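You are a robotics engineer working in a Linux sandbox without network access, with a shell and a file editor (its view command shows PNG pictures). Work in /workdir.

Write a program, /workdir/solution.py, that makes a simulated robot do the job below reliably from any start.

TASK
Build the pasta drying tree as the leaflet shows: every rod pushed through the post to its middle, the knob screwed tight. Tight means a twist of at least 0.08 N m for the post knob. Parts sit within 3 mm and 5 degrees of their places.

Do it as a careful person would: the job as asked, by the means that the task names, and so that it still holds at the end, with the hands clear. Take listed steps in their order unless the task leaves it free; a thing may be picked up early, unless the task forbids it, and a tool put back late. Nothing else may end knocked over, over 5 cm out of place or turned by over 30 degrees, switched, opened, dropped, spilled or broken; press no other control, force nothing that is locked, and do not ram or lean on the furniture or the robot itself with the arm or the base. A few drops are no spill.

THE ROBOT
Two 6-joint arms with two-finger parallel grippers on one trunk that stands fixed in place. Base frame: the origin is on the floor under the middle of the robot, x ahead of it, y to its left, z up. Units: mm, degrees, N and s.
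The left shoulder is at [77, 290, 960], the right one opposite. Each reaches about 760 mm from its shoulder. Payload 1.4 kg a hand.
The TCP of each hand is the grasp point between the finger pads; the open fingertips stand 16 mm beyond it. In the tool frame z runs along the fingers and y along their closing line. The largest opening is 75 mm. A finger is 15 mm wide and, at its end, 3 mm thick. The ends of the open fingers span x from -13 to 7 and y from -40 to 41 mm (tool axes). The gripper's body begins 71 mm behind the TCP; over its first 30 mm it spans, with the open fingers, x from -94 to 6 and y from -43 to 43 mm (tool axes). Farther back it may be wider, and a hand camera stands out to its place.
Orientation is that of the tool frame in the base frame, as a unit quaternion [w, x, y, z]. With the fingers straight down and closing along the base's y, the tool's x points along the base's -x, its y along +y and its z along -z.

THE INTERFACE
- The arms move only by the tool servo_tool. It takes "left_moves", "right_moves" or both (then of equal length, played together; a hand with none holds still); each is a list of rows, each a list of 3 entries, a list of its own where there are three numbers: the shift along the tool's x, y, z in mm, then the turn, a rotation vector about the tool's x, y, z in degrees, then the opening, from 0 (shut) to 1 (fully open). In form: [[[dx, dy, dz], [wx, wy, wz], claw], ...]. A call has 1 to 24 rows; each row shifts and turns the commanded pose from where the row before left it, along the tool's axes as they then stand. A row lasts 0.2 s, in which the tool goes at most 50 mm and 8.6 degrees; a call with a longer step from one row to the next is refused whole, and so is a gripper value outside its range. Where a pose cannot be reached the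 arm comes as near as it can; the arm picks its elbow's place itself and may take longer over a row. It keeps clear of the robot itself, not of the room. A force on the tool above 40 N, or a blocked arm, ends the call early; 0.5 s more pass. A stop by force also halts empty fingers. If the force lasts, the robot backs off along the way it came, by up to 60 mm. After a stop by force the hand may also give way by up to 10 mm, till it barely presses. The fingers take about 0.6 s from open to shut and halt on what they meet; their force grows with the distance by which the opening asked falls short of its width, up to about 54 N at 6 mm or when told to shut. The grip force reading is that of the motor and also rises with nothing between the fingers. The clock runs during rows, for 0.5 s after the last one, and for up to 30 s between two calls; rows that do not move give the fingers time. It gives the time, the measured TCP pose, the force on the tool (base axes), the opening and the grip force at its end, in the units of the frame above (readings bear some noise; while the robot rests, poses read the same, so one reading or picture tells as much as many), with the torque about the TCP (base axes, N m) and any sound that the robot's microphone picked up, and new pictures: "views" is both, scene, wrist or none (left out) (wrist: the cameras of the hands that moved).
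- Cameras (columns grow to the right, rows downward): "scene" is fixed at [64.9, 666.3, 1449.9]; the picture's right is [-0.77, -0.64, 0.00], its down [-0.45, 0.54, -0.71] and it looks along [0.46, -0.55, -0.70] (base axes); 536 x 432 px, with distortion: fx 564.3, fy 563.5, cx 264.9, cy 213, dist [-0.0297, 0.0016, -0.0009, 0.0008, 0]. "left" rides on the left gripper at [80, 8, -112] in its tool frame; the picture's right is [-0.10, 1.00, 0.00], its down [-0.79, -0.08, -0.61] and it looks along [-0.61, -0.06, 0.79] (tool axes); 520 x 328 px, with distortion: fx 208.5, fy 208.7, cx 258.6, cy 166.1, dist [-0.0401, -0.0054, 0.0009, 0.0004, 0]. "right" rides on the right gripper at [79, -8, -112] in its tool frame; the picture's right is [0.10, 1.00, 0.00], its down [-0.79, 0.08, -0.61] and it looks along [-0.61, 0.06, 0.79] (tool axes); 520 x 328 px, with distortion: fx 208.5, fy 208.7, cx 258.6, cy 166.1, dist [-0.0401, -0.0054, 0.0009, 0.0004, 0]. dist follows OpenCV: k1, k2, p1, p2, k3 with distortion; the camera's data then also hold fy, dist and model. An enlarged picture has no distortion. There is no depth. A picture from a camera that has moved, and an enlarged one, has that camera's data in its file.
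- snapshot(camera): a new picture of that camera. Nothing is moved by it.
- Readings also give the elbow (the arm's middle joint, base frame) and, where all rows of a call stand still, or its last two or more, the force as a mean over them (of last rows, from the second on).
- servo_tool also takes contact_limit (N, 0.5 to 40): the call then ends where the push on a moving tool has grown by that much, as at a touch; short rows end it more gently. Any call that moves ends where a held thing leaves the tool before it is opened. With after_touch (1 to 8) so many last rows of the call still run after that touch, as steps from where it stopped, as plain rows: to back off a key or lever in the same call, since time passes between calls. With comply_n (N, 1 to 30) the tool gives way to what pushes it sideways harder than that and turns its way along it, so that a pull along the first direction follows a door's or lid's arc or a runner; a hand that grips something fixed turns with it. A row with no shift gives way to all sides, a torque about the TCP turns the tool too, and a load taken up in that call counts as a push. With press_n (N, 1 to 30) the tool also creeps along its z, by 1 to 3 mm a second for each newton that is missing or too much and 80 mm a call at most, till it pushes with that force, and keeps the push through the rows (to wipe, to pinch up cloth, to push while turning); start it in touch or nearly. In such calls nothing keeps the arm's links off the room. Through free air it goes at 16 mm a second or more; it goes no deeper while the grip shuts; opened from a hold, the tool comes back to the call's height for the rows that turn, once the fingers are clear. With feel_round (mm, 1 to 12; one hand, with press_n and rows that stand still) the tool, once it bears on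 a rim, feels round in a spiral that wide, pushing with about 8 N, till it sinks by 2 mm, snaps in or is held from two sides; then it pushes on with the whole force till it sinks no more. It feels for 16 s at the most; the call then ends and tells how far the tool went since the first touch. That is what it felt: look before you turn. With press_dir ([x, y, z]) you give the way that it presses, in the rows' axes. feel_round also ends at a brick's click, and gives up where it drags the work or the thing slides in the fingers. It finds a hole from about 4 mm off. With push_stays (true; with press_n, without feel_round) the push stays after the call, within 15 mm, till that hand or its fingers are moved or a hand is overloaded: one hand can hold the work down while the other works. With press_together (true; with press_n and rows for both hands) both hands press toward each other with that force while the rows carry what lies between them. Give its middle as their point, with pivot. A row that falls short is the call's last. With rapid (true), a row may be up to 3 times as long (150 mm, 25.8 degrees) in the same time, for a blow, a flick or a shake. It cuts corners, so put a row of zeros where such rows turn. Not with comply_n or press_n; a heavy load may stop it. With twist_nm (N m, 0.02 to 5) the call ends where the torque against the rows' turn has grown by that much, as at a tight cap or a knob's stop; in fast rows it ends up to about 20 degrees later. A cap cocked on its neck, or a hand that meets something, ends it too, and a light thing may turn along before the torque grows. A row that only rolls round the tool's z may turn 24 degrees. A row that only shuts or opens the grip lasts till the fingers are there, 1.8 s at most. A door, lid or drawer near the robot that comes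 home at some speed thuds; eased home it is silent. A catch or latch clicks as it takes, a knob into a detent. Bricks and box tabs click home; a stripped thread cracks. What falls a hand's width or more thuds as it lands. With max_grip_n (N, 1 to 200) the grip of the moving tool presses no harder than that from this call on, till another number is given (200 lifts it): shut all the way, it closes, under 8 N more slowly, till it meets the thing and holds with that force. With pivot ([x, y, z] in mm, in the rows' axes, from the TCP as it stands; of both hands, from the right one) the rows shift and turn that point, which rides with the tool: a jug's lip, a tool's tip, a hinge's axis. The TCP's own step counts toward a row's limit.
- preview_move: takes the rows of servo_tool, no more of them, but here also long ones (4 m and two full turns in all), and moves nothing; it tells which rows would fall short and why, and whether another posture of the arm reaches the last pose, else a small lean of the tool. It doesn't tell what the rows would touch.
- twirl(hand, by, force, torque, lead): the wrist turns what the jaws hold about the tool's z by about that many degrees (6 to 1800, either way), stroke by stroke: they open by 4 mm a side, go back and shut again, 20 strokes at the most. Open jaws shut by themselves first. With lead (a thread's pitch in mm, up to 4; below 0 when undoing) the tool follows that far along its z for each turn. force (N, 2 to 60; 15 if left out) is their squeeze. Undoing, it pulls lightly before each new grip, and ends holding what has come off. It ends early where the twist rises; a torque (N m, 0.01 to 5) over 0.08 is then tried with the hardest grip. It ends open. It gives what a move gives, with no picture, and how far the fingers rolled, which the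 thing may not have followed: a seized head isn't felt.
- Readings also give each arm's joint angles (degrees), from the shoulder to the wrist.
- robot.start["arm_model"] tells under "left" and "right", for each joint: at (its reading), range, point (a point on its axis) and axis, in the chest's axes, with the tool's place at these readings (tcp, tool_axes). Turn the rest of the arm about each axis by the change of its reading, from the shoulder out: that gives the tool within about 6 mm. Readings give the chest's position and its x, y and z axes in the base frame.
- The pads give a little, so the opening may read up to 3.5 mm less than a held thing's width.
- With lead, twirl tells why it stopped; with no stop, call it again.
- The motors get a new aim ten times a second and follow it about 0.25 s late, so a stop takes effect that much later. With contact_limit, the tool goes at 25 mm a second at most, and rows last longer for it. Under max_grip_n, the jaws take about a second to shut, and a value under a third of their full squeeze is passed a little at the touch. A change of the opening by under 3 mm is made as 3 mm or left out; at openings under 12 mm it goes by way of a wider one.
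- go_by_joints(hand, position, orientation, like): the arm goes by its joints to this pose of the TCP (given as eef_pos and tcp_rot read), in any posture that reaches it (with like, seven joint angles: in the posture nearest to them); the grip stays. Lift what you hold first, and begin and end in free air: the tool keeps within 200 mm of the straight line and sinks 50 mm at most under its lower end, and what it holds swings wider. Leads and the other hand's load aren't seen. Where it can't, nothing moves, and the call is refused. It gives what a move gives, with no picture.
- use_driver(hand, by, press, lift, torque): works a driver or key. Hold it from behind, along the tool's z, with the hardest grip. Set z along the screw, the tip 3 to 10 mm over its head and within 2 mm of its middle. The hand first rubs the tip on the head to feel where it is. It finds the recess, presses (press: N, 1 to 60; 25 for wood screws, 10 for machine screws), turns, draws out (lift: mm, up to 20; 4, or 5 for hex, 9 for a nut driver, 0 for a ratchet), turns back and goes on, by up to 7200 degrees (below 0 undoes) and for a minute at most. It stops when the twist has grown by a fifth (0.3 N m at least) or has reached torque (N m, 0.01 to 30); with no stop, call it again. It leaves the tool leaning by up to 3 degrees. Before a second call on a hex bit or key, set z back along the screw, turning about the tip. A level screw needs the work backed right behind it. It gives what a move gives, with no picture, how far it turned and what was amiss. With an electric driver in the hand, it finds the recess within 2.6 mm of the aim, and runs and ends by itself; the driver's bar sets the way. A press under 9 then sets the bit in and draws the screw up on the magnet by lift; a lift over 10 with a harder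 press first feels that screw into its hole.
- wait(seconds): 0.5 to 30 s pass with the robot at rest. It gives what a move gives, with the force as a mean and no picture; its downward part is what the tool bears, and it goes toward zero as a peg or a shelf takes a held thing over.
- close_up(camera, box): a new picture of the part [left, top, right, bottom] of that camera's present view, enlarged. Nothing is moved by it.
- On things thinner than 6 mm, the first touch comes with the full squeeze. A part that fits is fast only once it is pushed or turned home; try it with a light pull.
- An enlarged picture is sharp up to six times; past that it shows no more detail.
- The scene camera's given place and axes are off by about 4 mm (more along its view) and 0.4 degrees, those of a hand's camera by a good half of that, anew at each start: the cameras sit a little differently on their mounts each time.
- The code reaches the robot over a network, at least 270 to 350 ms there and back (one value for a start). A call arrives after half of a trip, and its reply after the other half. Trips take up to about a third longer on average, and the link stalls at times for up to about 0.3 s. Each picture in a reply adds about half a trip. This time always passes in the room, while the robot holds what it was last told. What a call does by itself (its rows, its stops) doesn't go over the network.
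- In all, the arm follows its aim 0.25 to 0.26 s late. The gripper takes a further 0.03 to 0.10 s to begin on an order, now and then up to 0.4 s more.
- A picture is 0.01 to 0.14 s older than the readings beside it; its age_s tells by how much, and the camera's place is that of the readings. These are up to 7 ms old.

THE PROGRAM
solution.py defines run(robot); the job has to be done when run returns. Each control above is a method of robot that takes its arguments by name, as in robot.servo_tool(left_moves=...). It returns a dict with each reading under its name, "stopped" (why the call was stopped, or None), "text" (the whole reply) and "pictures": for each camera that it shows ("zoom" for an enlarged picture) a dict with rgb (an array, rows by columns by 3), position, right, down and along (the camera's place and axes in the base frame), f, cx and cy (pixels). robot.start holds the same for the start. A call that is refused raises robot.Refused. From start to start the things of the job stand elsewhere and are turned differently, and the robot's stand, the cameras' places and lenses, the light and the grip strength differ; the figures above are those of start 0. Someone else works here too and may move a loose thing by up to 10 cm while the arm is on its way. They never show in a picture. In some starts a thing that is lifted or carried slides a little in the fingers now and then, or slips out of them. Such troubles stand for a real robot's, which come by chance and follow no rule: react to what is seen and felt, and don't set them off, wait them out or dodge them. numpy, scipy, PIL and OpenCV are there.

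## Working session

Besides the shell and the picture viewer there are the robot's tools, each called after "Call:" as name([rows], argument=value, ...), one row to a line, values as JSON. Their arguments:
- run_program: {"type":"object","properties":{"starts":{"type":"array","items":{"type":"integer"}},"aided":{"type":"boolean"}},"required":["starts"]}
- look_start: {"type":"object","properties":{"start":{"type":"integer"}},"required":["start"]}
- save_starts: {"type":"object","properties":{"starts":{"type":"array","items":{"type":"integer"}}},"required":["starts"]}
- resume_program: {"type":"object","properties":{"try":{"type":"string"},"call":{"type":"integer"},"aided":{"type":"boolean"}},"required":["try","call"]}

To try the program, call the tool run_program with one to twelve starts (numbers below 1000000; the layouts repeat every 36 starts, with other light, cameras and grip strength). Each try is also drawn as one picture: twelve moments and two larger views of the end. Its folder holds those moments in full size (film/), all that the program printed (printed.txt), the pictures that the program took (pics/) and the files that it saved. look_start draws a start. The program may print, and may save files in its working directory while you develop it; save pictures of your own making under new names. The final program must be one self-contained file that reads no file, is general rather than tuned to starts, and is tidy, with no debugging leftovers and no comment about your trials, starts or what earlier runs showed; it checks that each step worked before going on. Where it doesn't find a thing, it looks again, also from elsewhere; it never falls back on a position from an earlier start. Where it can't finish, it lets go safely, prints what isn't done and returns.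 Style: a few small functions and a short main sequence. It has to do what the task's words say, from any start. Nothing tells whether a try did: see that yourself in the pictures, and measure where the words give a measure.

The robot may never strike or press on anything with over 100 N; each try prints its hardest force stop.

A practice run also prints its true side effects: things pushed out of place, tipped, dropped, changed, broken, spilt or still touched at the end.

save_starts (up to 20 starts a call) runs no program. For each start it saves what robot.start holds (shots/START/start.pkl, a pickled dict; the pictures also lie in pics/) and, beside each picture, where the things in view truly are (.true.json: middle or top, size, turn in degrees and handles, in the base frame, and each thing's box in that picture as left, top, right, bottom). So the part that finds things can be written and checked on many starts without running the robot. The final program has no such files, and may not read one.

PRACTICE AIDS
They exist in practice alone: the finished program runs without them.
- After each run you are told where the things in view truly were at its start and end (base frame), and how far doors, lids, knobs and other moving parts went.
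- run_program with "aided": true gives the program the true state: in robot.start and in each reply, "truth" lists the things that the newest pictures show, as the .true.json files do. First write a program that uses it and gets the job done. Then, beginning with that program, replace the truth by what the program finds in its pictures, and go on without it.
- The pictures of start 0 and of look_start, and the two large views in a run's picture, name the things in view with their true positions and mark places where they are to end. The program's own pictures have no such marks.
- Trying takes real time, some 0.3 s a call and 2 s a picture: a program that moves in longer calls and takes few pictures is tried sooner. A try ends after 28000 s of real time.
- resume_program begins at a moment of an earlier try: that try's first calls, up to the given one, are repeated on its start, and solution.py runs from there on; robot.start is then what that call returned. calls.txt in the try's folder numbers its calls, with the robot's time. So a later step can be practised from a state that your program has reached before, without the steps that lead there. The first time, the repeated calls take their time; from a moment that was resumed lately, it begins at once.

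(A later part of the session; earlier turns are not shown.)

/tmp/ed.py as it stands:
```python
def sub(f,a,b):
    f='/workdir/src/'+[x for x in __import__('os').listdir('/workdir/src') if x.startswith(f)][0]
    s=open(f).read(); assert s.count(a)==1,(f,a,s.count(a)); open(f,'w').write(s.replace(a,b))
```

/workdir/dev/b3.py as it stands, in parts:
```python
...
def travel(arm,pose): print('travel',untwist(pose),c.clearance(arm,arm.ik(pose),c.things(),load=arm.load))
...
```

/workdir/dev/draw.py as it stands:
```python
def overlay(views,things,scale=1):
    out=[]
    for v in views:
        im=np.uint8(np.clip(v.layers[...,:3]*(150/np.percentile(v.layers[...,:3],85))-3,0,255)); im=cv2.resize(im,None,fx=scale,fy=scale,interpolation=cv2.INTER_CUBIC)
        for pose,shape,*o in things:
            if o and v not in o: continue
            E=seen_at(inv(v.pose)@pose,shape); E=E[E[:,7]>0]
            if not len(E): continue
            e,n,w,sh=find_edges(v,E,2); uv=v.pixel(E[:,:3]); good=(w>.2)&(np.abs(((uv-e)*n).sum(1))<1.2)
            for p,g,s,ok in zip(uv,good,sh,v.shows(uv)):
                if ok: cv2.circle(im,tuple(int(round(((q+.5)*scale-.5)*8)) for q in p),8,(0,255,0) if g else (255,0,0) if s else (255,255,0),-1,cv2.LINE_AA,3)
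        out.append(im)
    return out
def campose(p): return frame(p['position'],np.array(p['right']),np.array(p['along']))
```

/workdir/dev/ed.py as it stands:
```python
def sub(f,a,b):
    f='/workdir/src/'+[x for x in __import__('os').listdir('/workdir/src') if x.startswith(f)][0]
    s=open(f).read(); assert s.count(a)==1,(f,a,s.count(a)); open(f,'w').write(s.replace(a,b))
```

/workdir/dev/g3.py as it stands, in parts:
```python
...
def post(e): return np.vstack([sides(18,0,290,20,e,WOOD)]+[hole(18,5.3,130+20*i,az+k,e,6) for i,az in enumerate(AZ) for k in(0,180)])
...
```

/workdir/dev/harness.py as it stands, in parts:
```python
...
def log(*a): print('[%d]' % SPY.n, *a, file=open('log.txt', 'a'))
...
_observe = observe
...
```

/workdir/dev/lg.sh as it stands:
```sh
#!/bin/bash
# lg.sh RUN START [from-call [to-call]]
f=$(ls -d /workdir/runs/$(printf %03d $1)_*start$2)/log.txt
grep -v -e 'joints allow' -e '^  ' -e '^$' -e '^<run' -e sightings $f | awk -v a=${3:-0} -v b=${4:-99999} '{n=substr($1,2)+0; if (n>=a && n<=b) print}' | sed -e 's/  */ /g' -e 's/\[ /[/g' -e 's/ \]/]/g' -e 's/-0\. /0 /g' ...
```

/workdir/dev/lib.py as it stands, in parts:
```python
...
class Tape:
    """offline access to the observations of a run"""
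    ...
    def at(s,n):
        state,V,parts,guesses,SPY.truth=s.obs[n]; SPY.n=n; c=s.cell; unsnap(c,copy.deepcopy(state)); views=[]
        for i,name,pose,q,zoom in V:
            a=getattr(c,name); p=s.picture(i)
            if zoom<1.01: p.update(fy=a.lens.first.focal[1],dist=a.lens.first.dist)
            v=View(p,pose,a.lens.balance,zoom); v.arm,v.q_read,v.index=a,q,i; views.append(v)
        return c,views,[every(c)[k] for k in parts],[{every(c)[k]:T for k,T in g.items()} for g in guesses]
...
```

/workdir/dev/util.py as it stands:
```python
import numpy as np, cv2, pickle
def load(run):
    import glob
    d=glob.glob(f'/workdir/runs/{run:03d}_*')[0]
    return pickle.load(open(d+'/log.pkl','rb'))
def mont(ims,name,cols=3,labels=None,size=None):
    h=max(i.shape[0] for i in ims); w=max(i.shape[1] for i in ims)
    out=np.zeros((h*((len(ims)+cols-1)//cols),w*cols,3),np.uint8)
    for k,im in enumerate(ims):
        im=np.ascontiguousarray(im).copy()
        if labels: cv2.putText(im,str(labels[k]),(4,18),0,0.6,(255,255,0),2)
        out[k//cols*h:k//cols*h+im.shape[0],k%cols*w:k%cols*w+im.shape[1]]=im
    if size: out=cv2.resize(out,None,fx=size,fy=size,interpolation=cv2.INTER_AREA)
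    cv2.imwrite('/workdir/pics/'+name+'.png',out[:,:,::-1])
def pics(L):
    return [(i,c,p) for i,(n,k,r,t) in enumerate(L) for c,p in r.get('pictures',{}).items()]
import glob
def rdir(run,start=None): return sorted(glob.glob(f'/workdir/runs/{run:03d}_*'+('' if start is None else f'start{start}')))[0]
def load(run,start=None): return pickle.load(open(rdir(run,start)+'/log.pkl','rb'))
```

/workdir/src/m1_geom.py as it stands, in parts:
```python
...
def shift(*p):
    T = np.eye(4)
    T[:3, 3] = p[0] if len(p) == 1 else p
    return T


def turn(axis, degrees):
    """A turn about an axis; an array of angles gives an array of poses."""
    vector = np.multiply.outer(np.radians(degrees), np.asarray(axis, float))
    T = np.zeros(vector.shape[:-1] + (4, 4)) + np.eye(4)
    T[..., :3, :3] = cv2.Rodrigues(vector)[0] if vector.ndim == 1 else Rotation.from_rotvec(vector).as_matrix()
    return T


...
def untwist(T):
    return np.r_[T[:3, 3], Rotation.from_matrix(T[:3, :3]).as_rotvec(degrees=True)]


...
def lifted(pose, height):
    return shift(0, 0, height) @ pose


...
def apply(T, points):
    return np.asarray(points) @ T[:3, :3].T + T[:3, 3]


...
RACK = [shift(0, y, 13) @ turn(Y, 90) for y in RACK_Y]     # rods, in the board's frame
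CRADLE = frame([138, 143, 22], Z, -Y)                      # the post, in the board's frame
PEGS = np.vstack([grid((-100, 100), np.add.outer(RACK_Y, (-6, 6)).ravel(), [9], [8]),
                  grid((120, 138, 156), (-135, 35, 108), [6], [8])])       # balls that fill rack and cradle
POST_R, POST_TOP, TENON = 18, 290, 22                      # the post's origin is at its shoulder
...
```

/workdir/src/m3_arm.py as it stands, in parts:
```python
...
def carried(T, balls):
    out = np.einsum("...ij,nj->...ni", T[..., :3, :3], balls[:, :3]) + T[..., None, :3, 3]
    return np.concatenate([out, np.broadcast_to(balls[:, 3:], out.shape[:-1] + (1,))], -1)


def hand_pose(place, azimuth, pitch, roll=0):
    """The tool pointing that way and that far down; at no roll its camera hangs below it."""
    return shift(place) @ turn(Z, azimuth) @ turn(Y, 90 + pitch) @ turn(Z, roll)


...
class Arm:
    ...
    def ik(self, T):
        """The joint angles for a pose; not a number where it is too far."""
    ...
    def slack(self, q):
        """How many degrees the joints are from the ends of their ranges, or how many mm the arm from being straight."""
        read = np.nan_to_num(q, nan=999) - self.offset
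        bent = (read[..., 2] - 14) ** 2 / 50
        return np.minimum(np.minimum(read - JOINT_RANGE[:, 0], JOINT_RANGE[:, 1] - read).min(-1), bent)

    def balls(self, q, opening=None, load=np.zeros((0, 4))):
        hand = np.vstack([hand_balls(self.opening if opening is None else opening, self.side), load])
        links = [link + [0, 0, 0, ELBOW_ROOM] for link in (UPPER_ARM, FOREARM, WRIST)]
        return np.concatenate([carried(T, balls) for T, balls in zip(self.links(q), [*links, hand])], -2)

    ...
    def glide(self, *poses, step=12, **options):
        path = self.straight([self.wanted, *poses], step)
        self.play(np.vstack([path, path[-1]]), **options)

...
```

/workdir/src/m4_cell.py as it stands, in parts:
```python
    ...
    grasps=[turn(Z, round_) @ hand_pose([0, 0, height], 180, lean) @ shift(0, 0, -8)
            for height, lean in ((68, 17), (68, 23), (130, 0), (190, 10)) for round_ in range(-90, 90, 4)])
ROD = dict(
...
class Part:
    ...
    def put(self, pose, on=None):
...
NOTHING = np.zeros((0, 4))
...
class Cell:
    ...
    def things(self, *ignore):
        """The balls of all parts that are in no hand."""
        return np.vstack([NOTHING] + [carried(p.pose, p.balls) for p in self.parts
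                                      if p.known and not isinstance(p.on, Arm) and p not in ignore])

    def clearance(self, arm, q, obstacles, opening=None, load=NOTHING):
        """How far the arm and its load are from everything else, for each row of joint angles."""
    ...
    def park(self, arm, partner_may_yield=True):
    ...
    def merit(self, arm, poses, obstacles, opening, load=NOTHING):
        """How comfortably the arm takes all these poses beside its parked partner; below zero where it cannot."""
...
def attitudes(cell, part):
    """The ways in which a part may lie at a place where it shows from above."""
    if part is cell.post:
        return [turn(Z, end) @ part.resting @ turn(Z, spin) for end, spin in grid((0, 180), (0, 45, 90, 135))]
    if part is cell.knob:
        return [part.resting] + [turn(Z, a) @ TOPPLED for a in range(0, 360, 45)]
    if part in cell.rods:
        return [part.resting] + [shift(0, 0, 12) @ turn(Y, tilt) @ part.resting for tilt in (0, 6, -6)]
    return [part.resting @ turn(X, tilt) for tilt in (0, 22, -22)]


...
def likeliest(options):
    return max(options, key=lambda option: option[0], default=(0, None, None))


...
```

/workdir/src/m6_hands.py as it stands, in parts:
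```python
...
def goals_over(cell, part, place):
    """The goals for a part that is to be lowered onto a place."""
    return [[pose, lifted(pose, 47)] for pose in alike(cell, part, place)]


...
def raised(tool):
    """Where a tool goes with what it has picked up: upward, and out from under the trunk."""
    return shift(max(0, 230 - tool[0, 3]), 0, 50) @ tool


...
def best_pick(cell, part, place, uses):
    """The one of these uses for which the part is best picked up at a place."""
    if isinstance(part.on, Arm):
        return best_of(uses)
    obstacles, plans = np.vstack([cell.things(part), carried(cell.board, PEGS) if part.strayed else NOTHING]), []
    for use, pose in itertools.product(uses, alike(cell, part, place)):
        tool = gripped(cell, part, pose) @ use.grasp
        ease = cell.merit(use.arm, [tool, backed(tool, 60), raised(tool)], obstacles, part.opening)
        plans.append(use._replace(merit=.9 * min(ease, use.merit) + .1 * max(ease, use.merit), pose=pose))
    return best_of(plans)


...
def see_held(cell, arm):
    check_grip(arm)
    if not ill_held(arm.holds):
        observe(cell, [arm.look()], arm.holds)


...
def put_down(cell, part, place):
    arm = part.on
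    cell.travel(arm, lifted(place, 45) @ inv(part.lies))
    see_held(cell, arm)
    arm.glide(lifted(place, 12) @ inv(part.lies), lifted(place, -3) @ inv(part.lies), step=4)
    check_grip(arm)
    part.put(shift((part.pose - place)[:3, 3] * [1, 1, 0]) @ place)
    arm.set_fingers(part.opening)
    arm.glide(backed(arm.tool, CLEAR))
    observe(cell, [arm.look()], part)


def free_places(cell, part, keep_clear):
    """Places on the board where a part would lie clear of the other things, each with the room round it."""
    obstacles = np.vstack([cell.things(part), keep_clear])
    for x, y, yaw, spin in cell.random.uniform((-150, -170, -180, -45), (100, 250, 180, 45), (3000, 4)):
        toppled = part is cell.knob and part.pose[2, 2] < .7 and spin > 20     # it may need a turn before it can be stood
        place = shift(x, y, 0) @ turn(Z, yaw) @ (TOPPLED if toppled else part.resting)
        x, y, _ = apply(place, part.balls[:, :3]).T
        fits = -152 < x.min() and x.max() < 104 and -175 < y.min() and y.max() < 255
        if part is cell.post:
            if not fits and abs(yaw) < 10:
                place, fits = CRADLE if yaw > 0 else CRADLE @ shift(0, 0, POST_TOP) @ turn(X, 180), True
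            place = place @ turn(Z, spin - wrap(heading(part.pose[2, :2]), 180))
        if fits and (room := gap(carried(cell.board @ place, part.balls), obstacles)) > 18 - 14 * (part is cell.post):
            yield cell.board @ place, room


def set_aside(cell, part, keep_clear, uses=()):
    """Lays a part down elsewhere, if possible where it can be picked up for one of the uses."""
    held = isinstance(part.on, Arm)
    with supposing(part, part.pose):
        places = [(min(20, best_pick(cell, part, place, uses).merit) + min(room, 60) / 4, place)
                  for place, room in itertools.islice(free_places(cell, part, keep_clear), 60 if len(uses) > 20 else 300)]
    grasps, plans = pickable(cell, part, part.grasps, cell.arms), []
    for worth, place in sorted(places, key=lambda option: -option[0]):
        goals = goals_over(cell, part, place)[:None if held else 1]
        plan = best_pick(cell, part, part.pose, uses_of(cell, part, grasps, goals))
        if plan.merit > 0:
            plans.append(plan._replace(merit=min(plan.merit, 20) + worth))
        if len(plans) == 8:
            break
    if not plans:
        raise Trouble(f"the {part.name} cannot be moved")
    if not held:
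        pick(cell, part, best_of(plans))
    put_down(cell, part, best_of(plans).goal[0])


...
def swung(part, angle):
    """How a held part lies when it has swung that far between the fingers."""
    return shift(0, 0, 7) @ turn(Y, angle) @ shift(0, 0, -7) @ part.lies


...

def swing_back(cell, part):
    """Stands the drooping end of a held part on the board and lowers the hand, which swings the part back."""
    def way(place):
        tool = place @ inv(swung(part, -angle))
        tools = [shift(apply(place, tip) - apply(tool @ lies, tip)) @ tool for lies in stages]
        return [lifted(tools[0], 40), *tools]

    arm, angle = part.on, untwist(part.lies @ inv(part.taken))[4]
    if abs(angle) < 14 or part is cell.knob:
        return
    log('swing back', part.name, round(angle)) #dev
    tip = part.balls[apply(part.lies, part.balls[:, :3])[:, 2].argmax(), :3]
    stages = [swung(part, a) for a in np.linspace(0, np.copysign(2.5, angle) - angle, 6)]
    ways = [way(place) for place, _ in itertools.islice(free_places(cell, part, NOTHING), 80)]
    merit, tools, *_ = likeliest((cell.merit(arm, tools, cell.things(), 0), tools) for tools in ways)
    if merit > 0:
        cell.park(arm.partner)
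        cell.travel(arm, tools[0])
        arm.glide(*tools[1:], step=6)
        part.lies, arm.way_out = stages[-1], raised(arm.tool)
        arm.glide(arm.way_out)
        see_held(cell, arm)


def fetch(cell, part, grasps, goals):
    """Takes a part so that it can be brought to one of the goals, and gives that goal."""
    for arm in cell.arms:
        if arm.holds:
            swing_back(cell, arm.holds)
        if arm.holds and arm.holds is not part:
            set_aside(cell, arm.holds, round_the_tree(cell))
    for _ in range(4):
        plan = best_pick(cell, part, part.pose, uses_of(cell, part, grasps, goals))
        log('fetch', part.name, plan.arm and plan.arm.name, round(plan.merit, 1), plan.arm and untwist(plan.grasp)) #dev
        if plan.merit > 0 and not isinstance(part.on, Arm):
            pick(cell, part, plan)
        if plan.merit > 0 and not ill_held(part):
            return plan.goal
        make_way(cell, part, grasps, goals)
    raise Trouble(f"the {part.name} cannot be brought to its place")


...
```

```bash
cd /workdir; cat > /tmp/e.py <<'E'
exec(open('/workdir/dev/ed.py').read())
sub('m6','''    obstacles, plans = np.vstack([cell.things(part), carried(cell.board, PEGS) if part.strayed else NOTHING]), []
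''','''    pegs = carried(cell.board, PEGS) if part.strayed and np.array_equal(place, part.pose) else NOTHING
    obstacles, plans = np.vstack([cell.things(part), pegs]), []
''')
sub('m6','''    part.put(shift((part.pose - place)[:3, 3] * [1, 1, 0]) @ place)
''','''    part.put(shift((part.pose - place)[:3, 3] * [1, 1, 0]) @ place)
    part.strayed = False
''')
sub('m6','''    obstacles = np.vstack([cell.things(part), keep_clear])
    for x, y, yaw, spin in''','''    obstacles = np.vstack([cell.things(part), keep_clear])
    stands = RACK if part in cell.rods else [CRADLE, CRADLE @ shift(0, 0, POST_TOP) @ turn(X, 180)] * (part is cell.post)
    for x, y, yaw, spin in''')
sub('m6','''        if part is cell.post:
            if not fits and abs(yaw) < 10:
                place, fits = CRADLE if yaw > 0 else CRADLE @ shift(0, 0, POST_TOP) @ turn(X, 180), True
''','''        if stands and not fits and abs(yaw) < 4:
            place, fits = stands[cell.random.integers(len(stands))], True
        if part is cell.post:
''')
sub('m6','goals_over(cell, part, place)[:None if held else 1]','goals_over(cell, part, place)[:None if held else 2]')
sub('m4','''            for height, lean in ((68, 17), (68, 23), (130, 0), (190, 10)) for round_ in range(-90, 90, 4)])''',
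'''            for height, lean, step in ((68, 17, 4), (68, 23, 4), (68, -30, 10), (130, 0, 10), (130, 35, 10),
                                       (130, -35, 10), (200, 0, 10), (200, 35, 10))
            for round_ in range(-90, 90, step)])''')
E
python3 /tmp/e.py; cat > dev/b5.py <<'E'
exec(open('/workdir/dev/lib.py').read())
t=Tape(41,54); c,views,parts,g=t.at(490); rod=parts[1]; rod.taken=rod.lies
_observe(c,views[:2],rod,guesses=[{rod:swung(rod,a)} for a in range(-96,97,8)]); print(untwist(rod.lies@inv(rod.taken)))
cell,part=c,rod
arm, angle = part.on, untwist(part.lies @ inv(part.taken))[4]
tip = part.balls[apply(part.lies, part.balls[:, :3])[:, 2].argmax(), :3]
print('tip',tip,'in tool',apply(part.lies,tip),'taken',apply(part.taken,tip), arm.name)
stages = [swung(part, a) for a in np.linspace(0, np.copysign(2.5, angle) - angle, 6)]
for place,_ in itertools.islice(free_places(cell, part, NOTHING), 12):
    tool = place @ inv(swung(part, -angle))
    tools = [shift(apply(place, tip) - apply(tool @ lies, tip)) @ tool for lies in stages]
    tools=[lifted(tools[0],40),*tools]
    q=np.array([arm.ik(T) for T in tools]); print(untwist(inv(c.board)@place)[:3].round(),tools[1][:3,3].round(),tools[1][:3,2].round(2),arm.slack(q).round(), cell.clearance(arm,np.nan_to_num(q),cell.things(),0).round())
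E
python3 dev/b5.py; python3 dev/b3.py 2>&1 | tail -12
```

```text
[490]   obs right [-0.1 -0.7  1.7  0.   0.1  0. ] left [ 1.8 -0.2  0.3 -0.   0.1  0. ] rod [ 4.7  0.2  2.4 -1.6 40.8 -1. ] 114/114 55/70 [-31, -15, -11, -11, -5, -15, -14, -31, -42, -32, -41, -36, -35, -31, -29, -20]
[ 4.7  0.2  2.4 -1.6 40.8 -1. ]
tip [   0.    0. -136.] in tool [-116.8    6.9  184.1] taken [-210.8    0.2   58.1] right
[   0. -195.   13.] [ 507. -188.  915.] [-0.2  0.  -1. ] [-54. -54. -55. -55. -55. -55. -55.] [108. 112. 107.  85.  66.  44.  26.]
[-24. 146.   6.] [433. 162. 908.] [ 0.2 -0.1 -1. ] [-914. -914. -914. -914. -914. -914. -914.] [-153. -153. -153. -153. -153. -153. -153.]
[  0. 315.  13.] [494. 322. 915.] [-0.2  0.  -1. ] [-914. -914. -914. -914. -914. -914. -914.] [-153. -153. -153. -153. -153. -153. -153.]
[69. 83.  6.] [541. 112. 908.] [ 0.  -0.2 -1. ] [-914. -914. -914. -914. -914. -914. -914.] [-153. -153. -153. -153. -153. -153. -153.]
[  0. 315.  13.] [494. 322. 915.] [-0.2  0.  -1. ] [-914. -914. -914. -914. -914. -914. -914.] [-153. -153. -153. -153. -153. -153. -153.]
[   0. -195.   13.] [ 507. -188.  915.] [-0.2  0.  -1. ] [-54. -54. -55. -55. -55. -55. -55.] [108. 112. 107.  85.  66.  44.  26.]
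[ -21. -101.    6.] [ 443. -107.  908.] [ 0.2  0.1 -1. ] [21. 30. 37. 43. 50. 56. 62.] [ 53.  46.  28.  11. -13. -16.  -9.]
[   0. -195.   13.] [ 507. -188.  915.] [-0.2  0.  -1. ] [-54. -54. -55. -55. -55. -55. -55.] [108. 112. 107.  85.  66.  44.  26.]
[26. 99.  6.] [516.  86. 908.] [-0.1  0.2 -1. ] [-914. -914. -914. -914. -914. -914. -914.] [-153. -153. -153. -153. -153. -153. -153.]
[-28. 160.   6.] [467. 153. 908.] [-0.2  0.2 -1. ] [-914. -914. -914. -914. -914. -914. -914.] [-153. -153. -153. -153. -153. -153. -153.]
[   0. -195.   13.] [ 507. -188.  915.] [-0.2  0.  -1. ] [-54. -54. -55. -55. -55. -55. -55.] [108. 112. 107.  85.  66.  44.  26.]
[  0. 315.  13.] [494. 322. 915.] [-0.2  0.  -1. ] [-914. -914. -914. -914. -914. -914. -914.] [-153. -153. -153. -153. -153. -153. -153.]
[273] fetch post left -85.9 [  2.   -7.1  71.1 -99.7  75.1  66. ]
  pick right 16 [598.2 -77.2 772.4  21.5 148.3 -12.3]
  put [ 659.5  -70.6  774.   -24.5 -113.6 -113.4]
[273] fetch post left 5.6 [  6.8   2.8  71.1 138.2  26.9 -91.5]
  pick left 6 [654.    0.4 779.4 -99.2 115.8 -64.4]
39 8.91593599319458
[909] fetch rod right -7.2 [ -7.    0.   80.  127.3   0.  127.3]
  pick right 27 [ 553.  -240.7  757.1   40.5  145.6  -10.7]
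  put [ 390.1 -223.   765.  -127.2    0.1  127.2]
[909] fetch rod right 23.0 [ -7.    0.   80.  127.3   0.  127.3]
  pick right 23 [ 310.1 -222.9  772.     0.1  180.     0. ]
42 2.056594133377075
```

```bash
cd /workdir; cat > /tmp/e.py <<'E'
exec(open('/workdir/dev/ed.py').read())
s=open('/workdir/src/m6_hands.py').read()
a=s.index('def swing_back'); b=s.index('def fetch')
s=s[:a]+'''def swing_back(cell, part):
    """Stands the drooping end of a held part on the board and lowers the hand, which swings the part back."""
    def way(x, y, azimuth, pitch):
        spot, hand = apply(cell.board, [x, y, radius]), hand_pose([0, 0, 0], azimuth, pitch)
        tools = [shift(spot - apply(hand @ lies, tip)) @ hand for lies in stages]
        if np.diff([tool[2, 3] for tool in tools]).max() > -1:
            return -99, tools
        return min(cell.merit(arm, [tool, lifted(tool, 40)], obstacles, 0, carried(lies, part.balls))
                   for tool, lies in zip(tools, stages)), tools

    arm, angle = part.on, untwist(part.lies @ inv(part.taken))[4]
    if abs(angle) < 14 or part is cell.knob:
        return
    *tip, radius = part.balls[apply(part.lies, part.balls[:, :3])[:, 2].argmax()]
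    stages = [swung(part, a) for a in np.linspace(0, np.copysign(2.5, angle) - angle, 6)]
    obstacles = np.vstack([cell.things(), carried(cell.board, PEGS)])
    merit, tools, *_ = likeliest(way(*at) for at in cell.random.uniform((-140, -250, -180, 30), (140, 250, 180, 150), (900, 4)))
    log('swing back', part.name, round(angle), round(merit)) #dev
    if merit > 0:
        cell.park(arm.partner)
        cell.travel(arm, lifted(tools[0], 40))
        arm.glide(*tools, step=6)
        part.lies, arm.way_out = stages[-1], raised(arm.tool)
        arm.glide(arm.way_out)
        see_held(cell, arm)


'''+s[b:]
open('/workdir/src/m6_hands.py','w').write(s)
E
python3 /tmp/e.py; time python3 dev/b3.py 2>&1 | cut -c1-250
```

```text
[490]   obs right [-0.1 -0.7  1.7  0.   0.1  0. ] left [ 1.8 -0.2  0.3 -0.   0.1  0. ] rod [ 4.7  0.2  2.4 -1.6 40.8 -1. ] 114/114 55/70 [-31, -15, -11, -11, -5, -15, -14, -31, -42, -32, -41, -36, -35, -31, -29, -20]
[ 4.7  0.2  2.4 -1.6 40.8 -1. ] true [498  -5 926] y22 t28 err [0. 1. 4.]
[490] swing back rod 41 2
travel [ 379.5 -210.  1012.7  143.9  -83.4   28.5] [46.]
[array([ 379., -210.,  973.]), array([ 393., -234.,  965.]), array([ 406., -257.,  955.]), array([ 418., -278.,  940.]), array([ 429., -297.,  923.]), array([ 439., -315.,  903.])]
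[array([429., -46., 995.])]
[226] fetch post right -11.9 [   5.7   -5.1   70.3 -119.4   45.8   88.3]
  pick left 34 [511.   35.9 792.7  73.1 144.4 -27.6]
  put [519.8 129.  774.   85.6 -32.6  32.1]
[226] fetch post left 10.3 [  2.    7.1  71.1  99.7  75.1 -66. ]
  pick left 10 [516.2  57.9 780.7 115.4 125.6  51.6]
48 7.639169454574585
[273] fetch post left -85.9 [  2.   -7.1  71.1 -99.7  75.1  66. ]
  pick right 16 [598.2 -77.2 772.4  21.5 148.3 -12.3]
  put [ 659.5  -70.6  774.   -24.5 -113.6 -113.4]
[273] fetch post left 5.6 [  6.8   2.8  71.1 138.2  26.9 -91.5]
  pick left 6 [654.    0.4 779.4 -99.2 115.8 -64.4]
39 9.219773054122925
[909] fetch rod right -7.2 [ -7.    0.   80.  127.3   0.  127.3]
  pick right 27 [ 553.  -240.7  757.1   40.5  145.6  -10.7]
  put [ 390.1 -223.   765.  -127.2    0.1  127.2]
[909] fetch rod right 23.0 [ -7.    0.   80.  127.3   0.  127.3]
  pick right 23 [ 310.1 -222.9  772.     0.1  180.     0. ]
42 2.2720799446105957
real	0m23.131s
user	0m23.247s
sys	0m0.061s
```

```bash
cd /workdir; cat > dev/b5.py <<'E'
exec(open('/workdir/dev/lib.py').read())
t=Tape(41,54); c,views,parts,g=t.at(490); rod=parts[1]; rod.taken=rod.lies
_observe(c,views[:2],rod,guesses=[{rod:swung(rod,a)} for a in range(-96,97,8)])
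cell,part=c,rod
arm, angle = part.on, untwist(part.lies @ inv(part.taken))[4]
*tip, radius = part.balls[apply(part.lies, part.balls[:, :3])[:, 2].argmax()]
stages = [swung(part, a) for a in np.linspace(0, np.copysign(2.5, angle) - angle, 6)]
obstacles = np.vstack([cell.things(), carried(cell.board, PEGS)])
R=[]
for x,y,azimuth,pitch in cell.random.uniform((-140, -250, -180, 30), (140, 250, 180, 150), (4000, 4)):
    spot, hand = apply(cell.board, [x, y, radius]), hand_pose([0, 0, 0], azimuth, pitch)
    tools = [shift(spot - apply(hand @ lies, tip)) @ hand for lies in stages]
    if np.diff([tool[2, 3] for tool in tools]).max() > -1: continue
    m=[cell.merit(arm, [tool], obstacles, 0, carried(lies, part.balls)) for tool, lies in zip(tools, stages)]
    R.append((min(m),x,y,azimuth,pitch,*m))
R=np.array(sorted(R,reverse=True)); print(len(R),(R[:,0]>0).sum(),(R[:,0]>-99).sum()); print(R[:25].round().astype(int))
print(untwist(inv(c.board)@c.post.pose))
E
python3 dev/b5.py | tail -28
```

```text
[490]   obs right [-0.1 -0.7  1.7  0.   0.1  0. ] left [ 1.8 -0.2  0.3 -0.   0.1  0. ] rod [ 4.7  0.2  2.4 -1.6 40.8 -1. ] 114/114 55/70 [-31, -15, -11, -11, -5, -15, -14, -31, -42, -32, -41, -36, -35, -31, -29, -20]
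3183 43 325
[[  16  -64 -144   28   86   16   16   16   16   16   16]
 [  16   84 -144   19   80   16   16   16   16   16   16]
 [  16   -5 -178   -5   85   16   16   16   16   16   16]
 [  16 -131   -8   66   84   16   16   16   16   16   16]
 [  15  -49 -184  -40   87   15   16   16   16   16   16]
 [  15 -113 -141   56   90   15   16   16   16   16   16]
 [  15   -9 -161   28   86   16   16   16   16   16   15]
 [  14  -20  -92   25   88   14   16   16   16   16   16]
 [  13 -118 -172  -51   89   15   16   16   16   15   13]
 [  13   -4 -157   17   86   16   16   16   16   16   13]
 [  11 -130 -221  -51   89   11   11   11   11   11   11]
 [  11  -28  -74   68   81   16   16   16   16   16   11]
 [  11 -139  -88  -65  123   11   15   16   16   15   11]
 [  11 -104  179   56   74   16   16   16   16   16   11]
 [  10   32  -76   59   80   16   16   16   16   16   10]
 [  10  -98 -149  -49   96   10   14   16   16   16   16]
 [  10 -118  236   72   79   10   16   16   16   16   10]
 [   9  -90 -110   66   88    9    9    9    9    9    9]
 [   9 -137  -57   81   94    9   13   16   16   16   16]
 [   8 -132 -177  113  111    9   13   16   16   12    8]
 [   8 -117 -221  -56   79   12   12   12   11    9    8]
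 [   7  -14 -187  -88  119    9   12   16   14   10    7]
 [   5  -49  -85   39   93    5   11   16   12    8    6]
 [   5 -104 -176  -75  122    5    5    5    5    5    5]
 [   4    4  -98   63   81   16   16   16   16   16    4]]
[-66.5   9.4  24.   -0.   -0.   73. ]
```

```bash
cd /workdir; cat > /tmp/e.py <<'E'
exec(open('/workdir/dev/ed.py').read())
sub('m6','''    merit, tools, *_ = likeliest(way(*at) for at in cell.random.uniform((-140, -250, -180, 30), (140, 250, 180, 150), (900, 4)))
''','''    trials = cell.random.uniform((-140, -250, -130, 40), (140, 250, 130, 140), (3000, 4))
    merit, tools = likeliest(way(*trial) for trial in trials)
''')
E
python3 /tmp/e.py; cat dev/srch.py dev/d1.py; (python3 dev/srch.py 39 0 1 2 3 > /tmp/s1.txt 2>&1 &) ; python3 dev/d1.py 39 3 437 500 2>&1 | cut -c1-200 | tail -20; sleep 30; cut -c1-200 /tmp/s1.txt
```

```text
# srch.py RUN STARTS: search on the survey's pictures
exec(open('/workdir/dev/lib.py').read())
import time
run=int(sys.argv[1]); OUT=[]
def log(*a): OUT.append(a)
for s in sys.argv[2:]:
    t=Tape(run,s); n=pickle.load(open(t.dir+'/ck_1.pkl','rb'))[0]
    c,views=snapshots(t,1,0,n); T={x['name']:x for x in start_truth(int(s)%36)}; t0=time.time(); txt=[]
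    f=sight_board(c.scene.first); txt.append('scene %s'%(f and (round(f.share,2),untwist(inv(true_board(int(s)%36))@f.poses[0]).round(1)),))
    for p,name in ((c.lower,'lower foot'),(c.cross,'cross foot'),(c.knob,'post knob')):
        keep=p.lies; p.put(None); OUT.clear(); o=candidates(c,views,p); w,pose=likeliest(o); p.put(keep)
        mid=apply(pose,[0,0,19*(p is c.knob)]); txt.append('%s %s err %s'%(name[:5],[x[0] for x in OUT[0][3]][:3],(mid-T[name]['centre']).round()))
    print(s,len(views),' | '.join(txt).replace('np.float64','').replace('array',''),'%.0fs'%(time.time()-t0),flush=True)
# d1.py RUN START TROUBLE_CALL LAST PARTNAME: single-view candidates after a loss
exec(open('/workdir/dev/lib.py').read())
run,s,n0,n1=map(int,sys.argv[1:5]); OUT=[]
def log(*a): OUT.append(a)
t=Tape(run,s); k=max(k for k in t.obs if k<=n0); c,_,parts,_=t.at(k); part=parts[-1]
state=snap(c); cks=sorted((pickle.load(open(f,'rb'))[0],f.split('ck_')[1][:-4]) for f in glob.glob(t.dir+'/ck_*.pkl'))
c,views=snapshots(t,[b for a,b in cks if a<=n0][-1],n0,n1); unsnap(c,state); part.put(None)
for a in c.arms: a.base=a.usual_base
for v in views: v.pose=v.arm.camera_at(v.q_read)
tr=[r[2].get('truth') for k,r in t.calls.items() if n0<k<=n1]; tr=[x for T in tr if T for x in T if x['name']==NAMES.get(part.name,part.name)]
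print(part.name,{(*x['centre'],x['yaw']) for x in tr if gap(np.array([[*x['centre'],0]]),c.things())>0})
for v in views:
    OUT.clear(); candidates(c,[v],part); print(v.index,v.arm.name[0],v.pose[:3,3].round(),OUT[0][3][:3],flush=True)
if len(sys.argv)>5:
    for g in sys.argv[5:]:
        ix=list(map(int,g.split(','))); OUT.clear(); candidates(c,[v for v in views if v.index in ix],part); print(ix,OUT[0][3][:3])
rod {(619.0, 206.0, 757.0, 22.0)}
210 l [ 385.  250. 1006.] [(36, 565, 192), (35, 572, 190), (35, 582, 187)]
211 r [ 138. -274. 1161.] [(21, 488, 435), (21, 495, 432), (20, 487, 449)]
212 l [534.   4. 991.] [(40, 622, 212), (37, 622, 220), (37, 616, 213)]
213 l [649. 183. 971.] [(8, 515, -314), (8, 517, -310), (5, 519, -310)]
214 r [554. -29. 875.] []
215 r [ 691. -172.  890.] [(53, 522, 171), (52, 627, 224), (50, 628, 227)]
216 l [231. 302. 933.] [(56, 618, 189), (54, 609, 196), (54, 659, 207)]
217 l [555. 324. 902.] [(20, 670, 494), (17, 679, 501), (16, 668, 508)]
218 l [672. 427. 878.] [(39, 627, -195), (39, 626, -161), (36, 627, -171)]
219 l [ 213.  141. 1062.] []
220 r [ 209. -146. 1072.] [(15, 652, 304), (15, 647, 426), (15, 648, 300)]
221 l [ 466. -248.  931.] [(11, 663, 157), (9, 663, 157), (9, 640, 115)]
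222 l [485. -74. 901.] []
Traceback (most recent call last):
  File "/workdir/dev/srch.py", line 7, in <module>
    t=Tape(run,s); n=pickle.load(open(t.dir+'/ck_1.pkl','rb'))[0]
  File "<string>", line 25, in __init__
  File "/workdir/dev/util.py", line 18, in rdir
    def rdir(run,start=None): return sorted(glob.glob(f'/workdir/runs/{run:03d}_*'+('' if start is None else f'start{start}')))[0]
                                     ~~~~~~~~~~~~~~~~~~~~~~~~~~~~~~~~~~~~~~~~~~~~~~~~~~~~~~~~~~~~~~~~~~~~~~~~~~~~~~~~~~~~~~~~~~^^^
IndexError: list index out of range
```

```bash
cd /workdir; ls runs | grep ^039 | tr '\n' ' '; ls runs | grep ^041 | tr '\n' ' '; echo; (python3 dev/srch.py 41 36 38 42 44 48 49 > /tmp/s1.txt 2>&1 &) ; for a in "41 42 634 824"; do python3 dev/d1.py $a 2>&1 | cut -c1-160 | head -24; done; grep -E "LET FALL|TROUBLE|found" runs/041_start44/log.txt runs/041_start51/log.txt | cut -c1-200 | head -20
```

```text
039_start1 039_start10 039_start11 039_start15 039_start16 039_start17 039_start19 039_start3 039_start4 039_start5 039_start7 039_start9 041_start36 041_start38 041_start39 041_start42 041_start44 041_start48 041_start49 041_start50 041_start51 041_start54 
rod {(555.0, -242.0, 757.0, -31.0)}
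227 l [ 157.  343. 1102.] [(13, 288, -199), (11, 289, -157), (10, 289, -193)]
228 r [ 350. -235.  994.] []
229 l [432. 268. 874.] []
230 l [548. 398. 899.] [(27, 494, -225), (26, 494, -276), (25, 253, 255)]
231 l [560. 212. 962.] [(38, 232, 263), (37, 217, 263), (35, 232, 299)]
235 r [365. -74. 967.] [(13, 413, -366), (12, 486, -345), (12, 482, -346)]
236 r [ 559. -192.  921.] []
237 r [501. -10. 998.] [(38, 311, -348), (36, 313, -348), (35, 390, -346)]
238 l [233. 301. 930.] []
239 l [413. 294. 892.] []
240 l [530. 426. 888.] []
241 l [538. 245. 935.] []
242 l [ 215.  139. 1063.] []
246 r [ 439. -160.  848.] []
247 r [ 554. -265.  890.] [(26, 524, -225), (25, 562, -248), (24, 562, -247)]
248 r [545. -70. 933.] [(47, 366, -385), (45, 411, -367), (42, 378, -344)]
249 r [ 226. -305.  936.] [(24, 507, -254), (23, 510, -238), (23, 521, -229)]
250 r [ 436. -139.  860.] []
251 r [ 553. -233.  871.] []
252 r [530. -46. 940.] [(49, 373, -368), (47, 370, -367), (47, 279, -380)]
253 r [ 209. -144. 1068.] [(22, 546, -167), (21, 545, -104), (21, 545, -104)]
254 l [205. 372. 980.] [(25, 293, -316), (23, 290, -273), (21, 289, -237)]
255 r [ 173. -328.  926.] [(34, 471, 162), (34, 470, 161), (30, 493, 198)]
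runs/041_start44/log.txt:[81] found knob [527.1 -69.1 752.1  -0.3  -1.1  -2.7] False true [526 -68 771] y-68 t0 err [ 1. -1.  0.]
runs/041_start44/log.txt:[81] found cross foot [480.9 180.1 763.9   0.1  -0.1   0. ] False true [479 181 764] y-180 t0 err [ 2. -1.  0.]
runs/041_start44/log.txt:[81] found lower foot [443.6  52.4 764.6   0.8  -0.1 -13.1] False true [442  53 764] y167 t0 err [ 2. -1.  0.]
runs/041_start44/log.txt:[240] LET FALL rod at [443.2 201.5 820. ]
runs/041_start44/log.txt:[241] TROUBLE the left arm was stopped: the held thing left the tool fit_rod:1973 thread_rod:1867 travel:964 sweep:776 play:709 halt:719
runs/041_start44/log.txt:[258] found rod [499.5 248.  760.1  -3.5  87.8   3.6] False true [499 245 762] y4 t19 err [ 1.  3. -4.]
runs/041_start44/log.txt:[268] TROUBLE the left arm was stopped: stopped in row 8 (left hand): the held thing left the tool; the commanded pose is now the measured one fit_rod:1973 thread_rod:1863 fet
runs/041_start44/log.txt:[286] found rod [494.7 247.7 759.4  -3.6  86.2   3.9] False true [494 244 762] y5 t23 err [ 1.  4. -4.]
runs/041_start44/log.txt:[1017] LET FALL rod at [ 504.4 -213.3  957.2]
runs/041_start44/log.txt:[1018] TROUBLE the right arm was stopped: the held thing left the tool fit_rod:1973 thread_rod:1867 travel:964 sweep:776 play:709 halt:719
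runs/041_start44/log.txt:[1035] found rod [ 570.2 -281.3  756.    13.7   88.8  -13.7] False true [ 569 -277  757] y-17 t68 err [ 1. -4.  1.]
runs/041_start44/log.txt:[1155] LET FALL knob at [ 598.4 -235.6  828.5]
runs/041_start44/log.txt:[1156] TROUBLE the right arm was stopped: the held thing left the tool run_knob_down:2153 set_knob:2081 travel:964 sweep:776 play:709 halt:719
runs/041_start44/log.txt:[1288] TROUBLE the knob was not found recover:2231 find:1195
runs/041_start44/log.txt:[1442] TROUBLE the knob was not found recover:2231 find:1195
runs/041_start44/log.txt:[1595] TROUBLE the knob was not found recover:2231 find:1195
runs/041_start44/log.txt:[1770] TROUBLE the knob was not found recover:2231 find:1195
runs/041_start44/log.txt:[1922] TROUBLE the knob was not found recover:2231 find:1195
runs/041_start44/log.txt:[2032] TROUBLE the knob was not found recover:2231 find:1195
runs/041_start44/log.txt:[2217] TROUBLE the knob was not found recover:2231 find:1195
```

```bash
cd /workdir; cut -c1-220 /tmp/s1.txt; python3 dev/d1.py 41 44 1156 1288 2>&1 | cut -c1-160 | head -24; grep -E "LET FALL|TROUBLE|found" runs/041_start51/log.txt | cut -c1-170 | head -12
```

```text
36 16 scene ((0.75), ([-0.8, -7.2, -0.6, -0.5,  0.4,  0.1])) | lower [85, 47, 36] err [ 2. -1.  1.] | cross [83, 48, 45] err [ 1. -0. -2.] | post  [94, 16] err [ 3. -1.  1.] 9s
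38 16 scene ((0.83), ([ 0.7, -1.1, -3. , -0.2,  0.3,  0.2])) | lower [87, 39, 35] err [ 2. -0. -0.] | cross [87, 52, 47] err [ 2. -0.  0.] | post  [94] err [1. 1. 0.] 8s
42 16 scene ((0.72), ([  7.8,  -9.3, -11.5,  -0.5,   0.2,  -0.2])) | lower [90, 37, 34] err [ 1.  1. -0.] | cross [88, 53, 50] err [ 3.  0. -1.] | post  [93] err [1. 1. 0.] 8s
44 16 scene ((0.76), ([ 4.4, -5.3,  0.7, -0.2,  0.2,  0.2])) | lower [85, 44, 41] err [ 2. -0.  1.] | cross [86, 49, 48] err [ 2. -1.  0.] | post  [94] err [ 1. -1. -0.] 9s
48 16 scene ((0.52), ([  8.2, -10.5,   1.6,  -1. ,  -0. ,  -0. ])) | lower [87, 35, 34] err [ 1. -1.  0.] | cross [87, 56, 46] err [ 0. -1. -1.] | post  [92] err [ 1. -1. -0.] 9s
49 16 scene ((0.81), ([ 3.8, -0.9,  2.3, -0.7,  0.5, -0. ])) | lower [79, 31, 30] err [ 0. -1.  1.] | cross [86, 49, 46] err [ 1. -2.  0.] | post  [94, 15] err [ 1. -0.  1.] 8s
knob {(718.0, -197.0, 756.0, 59.0)}
507 l [ 158.  347. 1104.] [(25, 673, 214), (24, 699, 187), (23, 696, 209)]
508 r [ 475. -308.  828.] [(59, 718, -221), (58, 733, -213), (43, 669, 76)]
509 r [ 534. -230.  885.] [(64, 730, -219), (50, 722, -217), (45, 714, -223)]
510 r [ 663. -329.  901.] [(65, 730, -213), (42, 726, -182), (38, 735, -212)]
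511 r [ 634. -171.  973.] [(66, 731, -220), (65, 730, -219), (43, 720, -223)]
515 l [232. 303. 930.] [(61, 727, -207), (55, 706, -184), (54, 681, -159)]
516 r [ 530. -119.  888.] [(61, 727, -214), (50, 716, -195), (50, 717, -208)]
517 r [ 650. -249.  891.] [(17, 656, -183), (16, 639, -201), (6, 639, -175)]
518 r [ 626. -112.  957.] [(66, 730, -214), (61, 729, -213), (45, 720, -218)]
519 r [ 229. -303.  935.] [(65, 717, -221), (64, 691, -227), (52, 683, -218)]
523 r [ 531. -211.  901.] [(65, 729, -219), (56, 725, -218), (51, 716, -222)]
524 r [ 644. -319.  877.] [(61, 730, -213), (58, 729, -216), (45, 718, -225)]
525 r [ 628. -171.  945.] [(65, 730, -218), (65, 730, -219), (44, 712, -196)]
526 l [490. 117. 888.] [(29, 663, 78), (29, 637, 80), (26, 626, 81)]
527 l [642. 237. 900.] [(64, 731, -210), (61, 716, -211), (58, 732, -172)]
528 l [605.  29. 957.] [(19, 646, 91), (17, 612, 91), (15, 638, 80)]
529 l [205. 375. 982.] [(61, 724, -198), (52, 667, -136), (51, 680, -149)]
530 r [ 541. -122.  879.] [(65, 728, -214), (46, 723, -218), (44, 715, -206)]
531 r [ 666. -279.  902.] [(36, 717, -201), (32, 698, -195), (28, 684, -214)]
532 r [ 600. -125.  959.] [(40, 734, -217), (37, 686, -191), (35, 700, -200)]
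533 r [ 199. -374.  986.] [(66, 718, -219), (65, 708, -226), (65, 721, -221)]
[81] found knob [364.5 -79.2 752.2  -1.2  -0.4  -0.4] False true [363 -79 771] y-138 t0 err [ 2. -0.  0.]
[81] found lower foot [482.8 -51.1 763.9   0.9  -0.4 -67.2] False true [481 -51 764] y113 t0 err [ 2. -0.  0.]
[81] found cross foot [552.9 429.7 759.1 -21.6  -0.6   0.8] True true [551 428 760] y-179 t22 err [ 2.  2. -1.]
[114] LET FALL lower foot at [418.   -6.1 818.4]
[115] TROUBLE the left arm was stopped: the held thing left the tool lay_lower_foot:1718 put_down:1501 travel:964 sweep:776 play:709 halt:719
[136] found lower foot [462.2 -16.5 763.8   1.7  -0.4 -19.6] False true [461 -17 764] y160 t0 err [1. 1. 0.]
[148] LET FALL lower foot at [506.5 -28.3 829.7]
[149] TROUBLE the right arm was stopped: the held thing left the tool lay_lower_foot:1718 fetch:1575 pick:2401 pick:1495 glide:751 play:709 halt:719
[166] found lower foot [462.6 -18.7 765.2   0.2  -0.1 -20.1] False true [459 -18 764] y160 t0 err [ 4. -1.  0.]
[199] LET FALL cross foot at [627.9 279.9 891.7]
[200] TROUBLE the left arm was stopped: the held thing left the tool mount_cross_foot:1724 slot_in:1659 fetch:1578 make_way:1563 set_aside:1544 put_down:1501 travel:964 s
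[227] found cross foot [559.7 316.2 763.8 -28.    0.1   0.7] True true [594 302 777] y-179 t29 err [-34.  14. -13.]
```

```bash
cd /workdir; sed -i 's/c,_,parts,_=t.at(k); part=parts\[-1\]/c,_,parts,_=t.at(k); part=parts[-1]/' dev/d1.py; python3 dev/d1.py 41 51 200 227 2>&1 | cut -c1-160 | head; bash dev/lg.sh 41 51 200 260 | cut -c1-200 | head -20
```

```text
cross foot {(594.0, 302.0, 777.0, -179.0), (593.0, 303.0, 777.0, -180.0)}
43 l [498. 289. 928.] [(28, 636, 306), (26, 719, 308), (21, 639, 306)]
44 r [ 139. -334. 1159.] [(44, 608, 334), (42, 566, 337), (42, 632, 335)]
48 l [492. 293. 880.] [(34, 613, 303), (32, 622, 310), (32, 581, 303)]
49 l [622. 426. 870.] [(60, 594, 309), (35, 594, 300), (34, 616, 288)]
50 l [623. 231. 937.] [(48, 595, 303), (47, 595, 304), (45, 595, 304)]
[200] TROUBLE the left arm was stopped: the held thing left the tool mount_cross_foot:1724 slot_in:1659 fetch:1578 make_way:1563 set_aside:1544 put_down:1501 travel:964 sweep:776 play:709 halt:719
[201] fingers left 19.0 19.0
[204] candidates cross foot 2 []
[213] candidates cross foot 3 [(54, 606, 289), (35, 610, 288), (27, 614, 291), (25, 640, 289)]
[213] look closely cross foot [606.2 289.3 753.9 -24.7 -2.6 1.1] 0.55
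[227] candidates cross foot 3 [(59, 559, 316), (58, 555, 312), (44, 559, 307), (43, 606, 313)]
[227] found cross foot [559.7 316.2 763.8 -28 0.1 0.7] True true [594 302 777] y-179 t29 err [-34 14 -13]
[227] fetch cross foot left -3.6 [45 0 9 0 150 0]
[227] TROUBLE the cross foot cannot be moved mount_cross_foot:1724 slot_in:1659 fetch:1578 make_way:1563 set_aside:1541
[230] fetch cross foot left -3.6 [45 0 9 0 150 0]
[230] TROUBLE the cross foot cannot be moved mount_cross_foot:1724 slot_in:1659 fetch:1578 make_way:1563 set_aside:1541
[232] fetch cross foot left -3.6 [45 0 9 0 150 0]
[232] TROUBLE the cross foot cannot be moved mount_cross_foot:1724 slot_in:1659 fetch:1578 make_way:1563 set_aside:1541
[234] fetch cross foot left -3.6 [45 0 9 0 150 0]
[234] TROUBLE the cross foot cannot be moved mount_cross_foot:1724 slot_in:1659 fetch:1578 make_way:1563 set_aside:1541
[236] fetch cross foot left -3.6 [45 0 9 0 150 0]
[236] TROUBLE the cross foot cannot be moved mount_cross_foot:1724 slot_in:1659 fetch:1578 make_way:1563 set_aside:1541
[238] fetch cross foot left -3.6 [45 0 9 0 150 0]
[238] TROUBLE the cross foot cannot be moved mount_cross_foot:1724 slot_in:1659 fetch:1578 make_way:1563 set_aside:1541
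[240] fetch cross foot left -3.6 [45 0 9 0 150 0]
```

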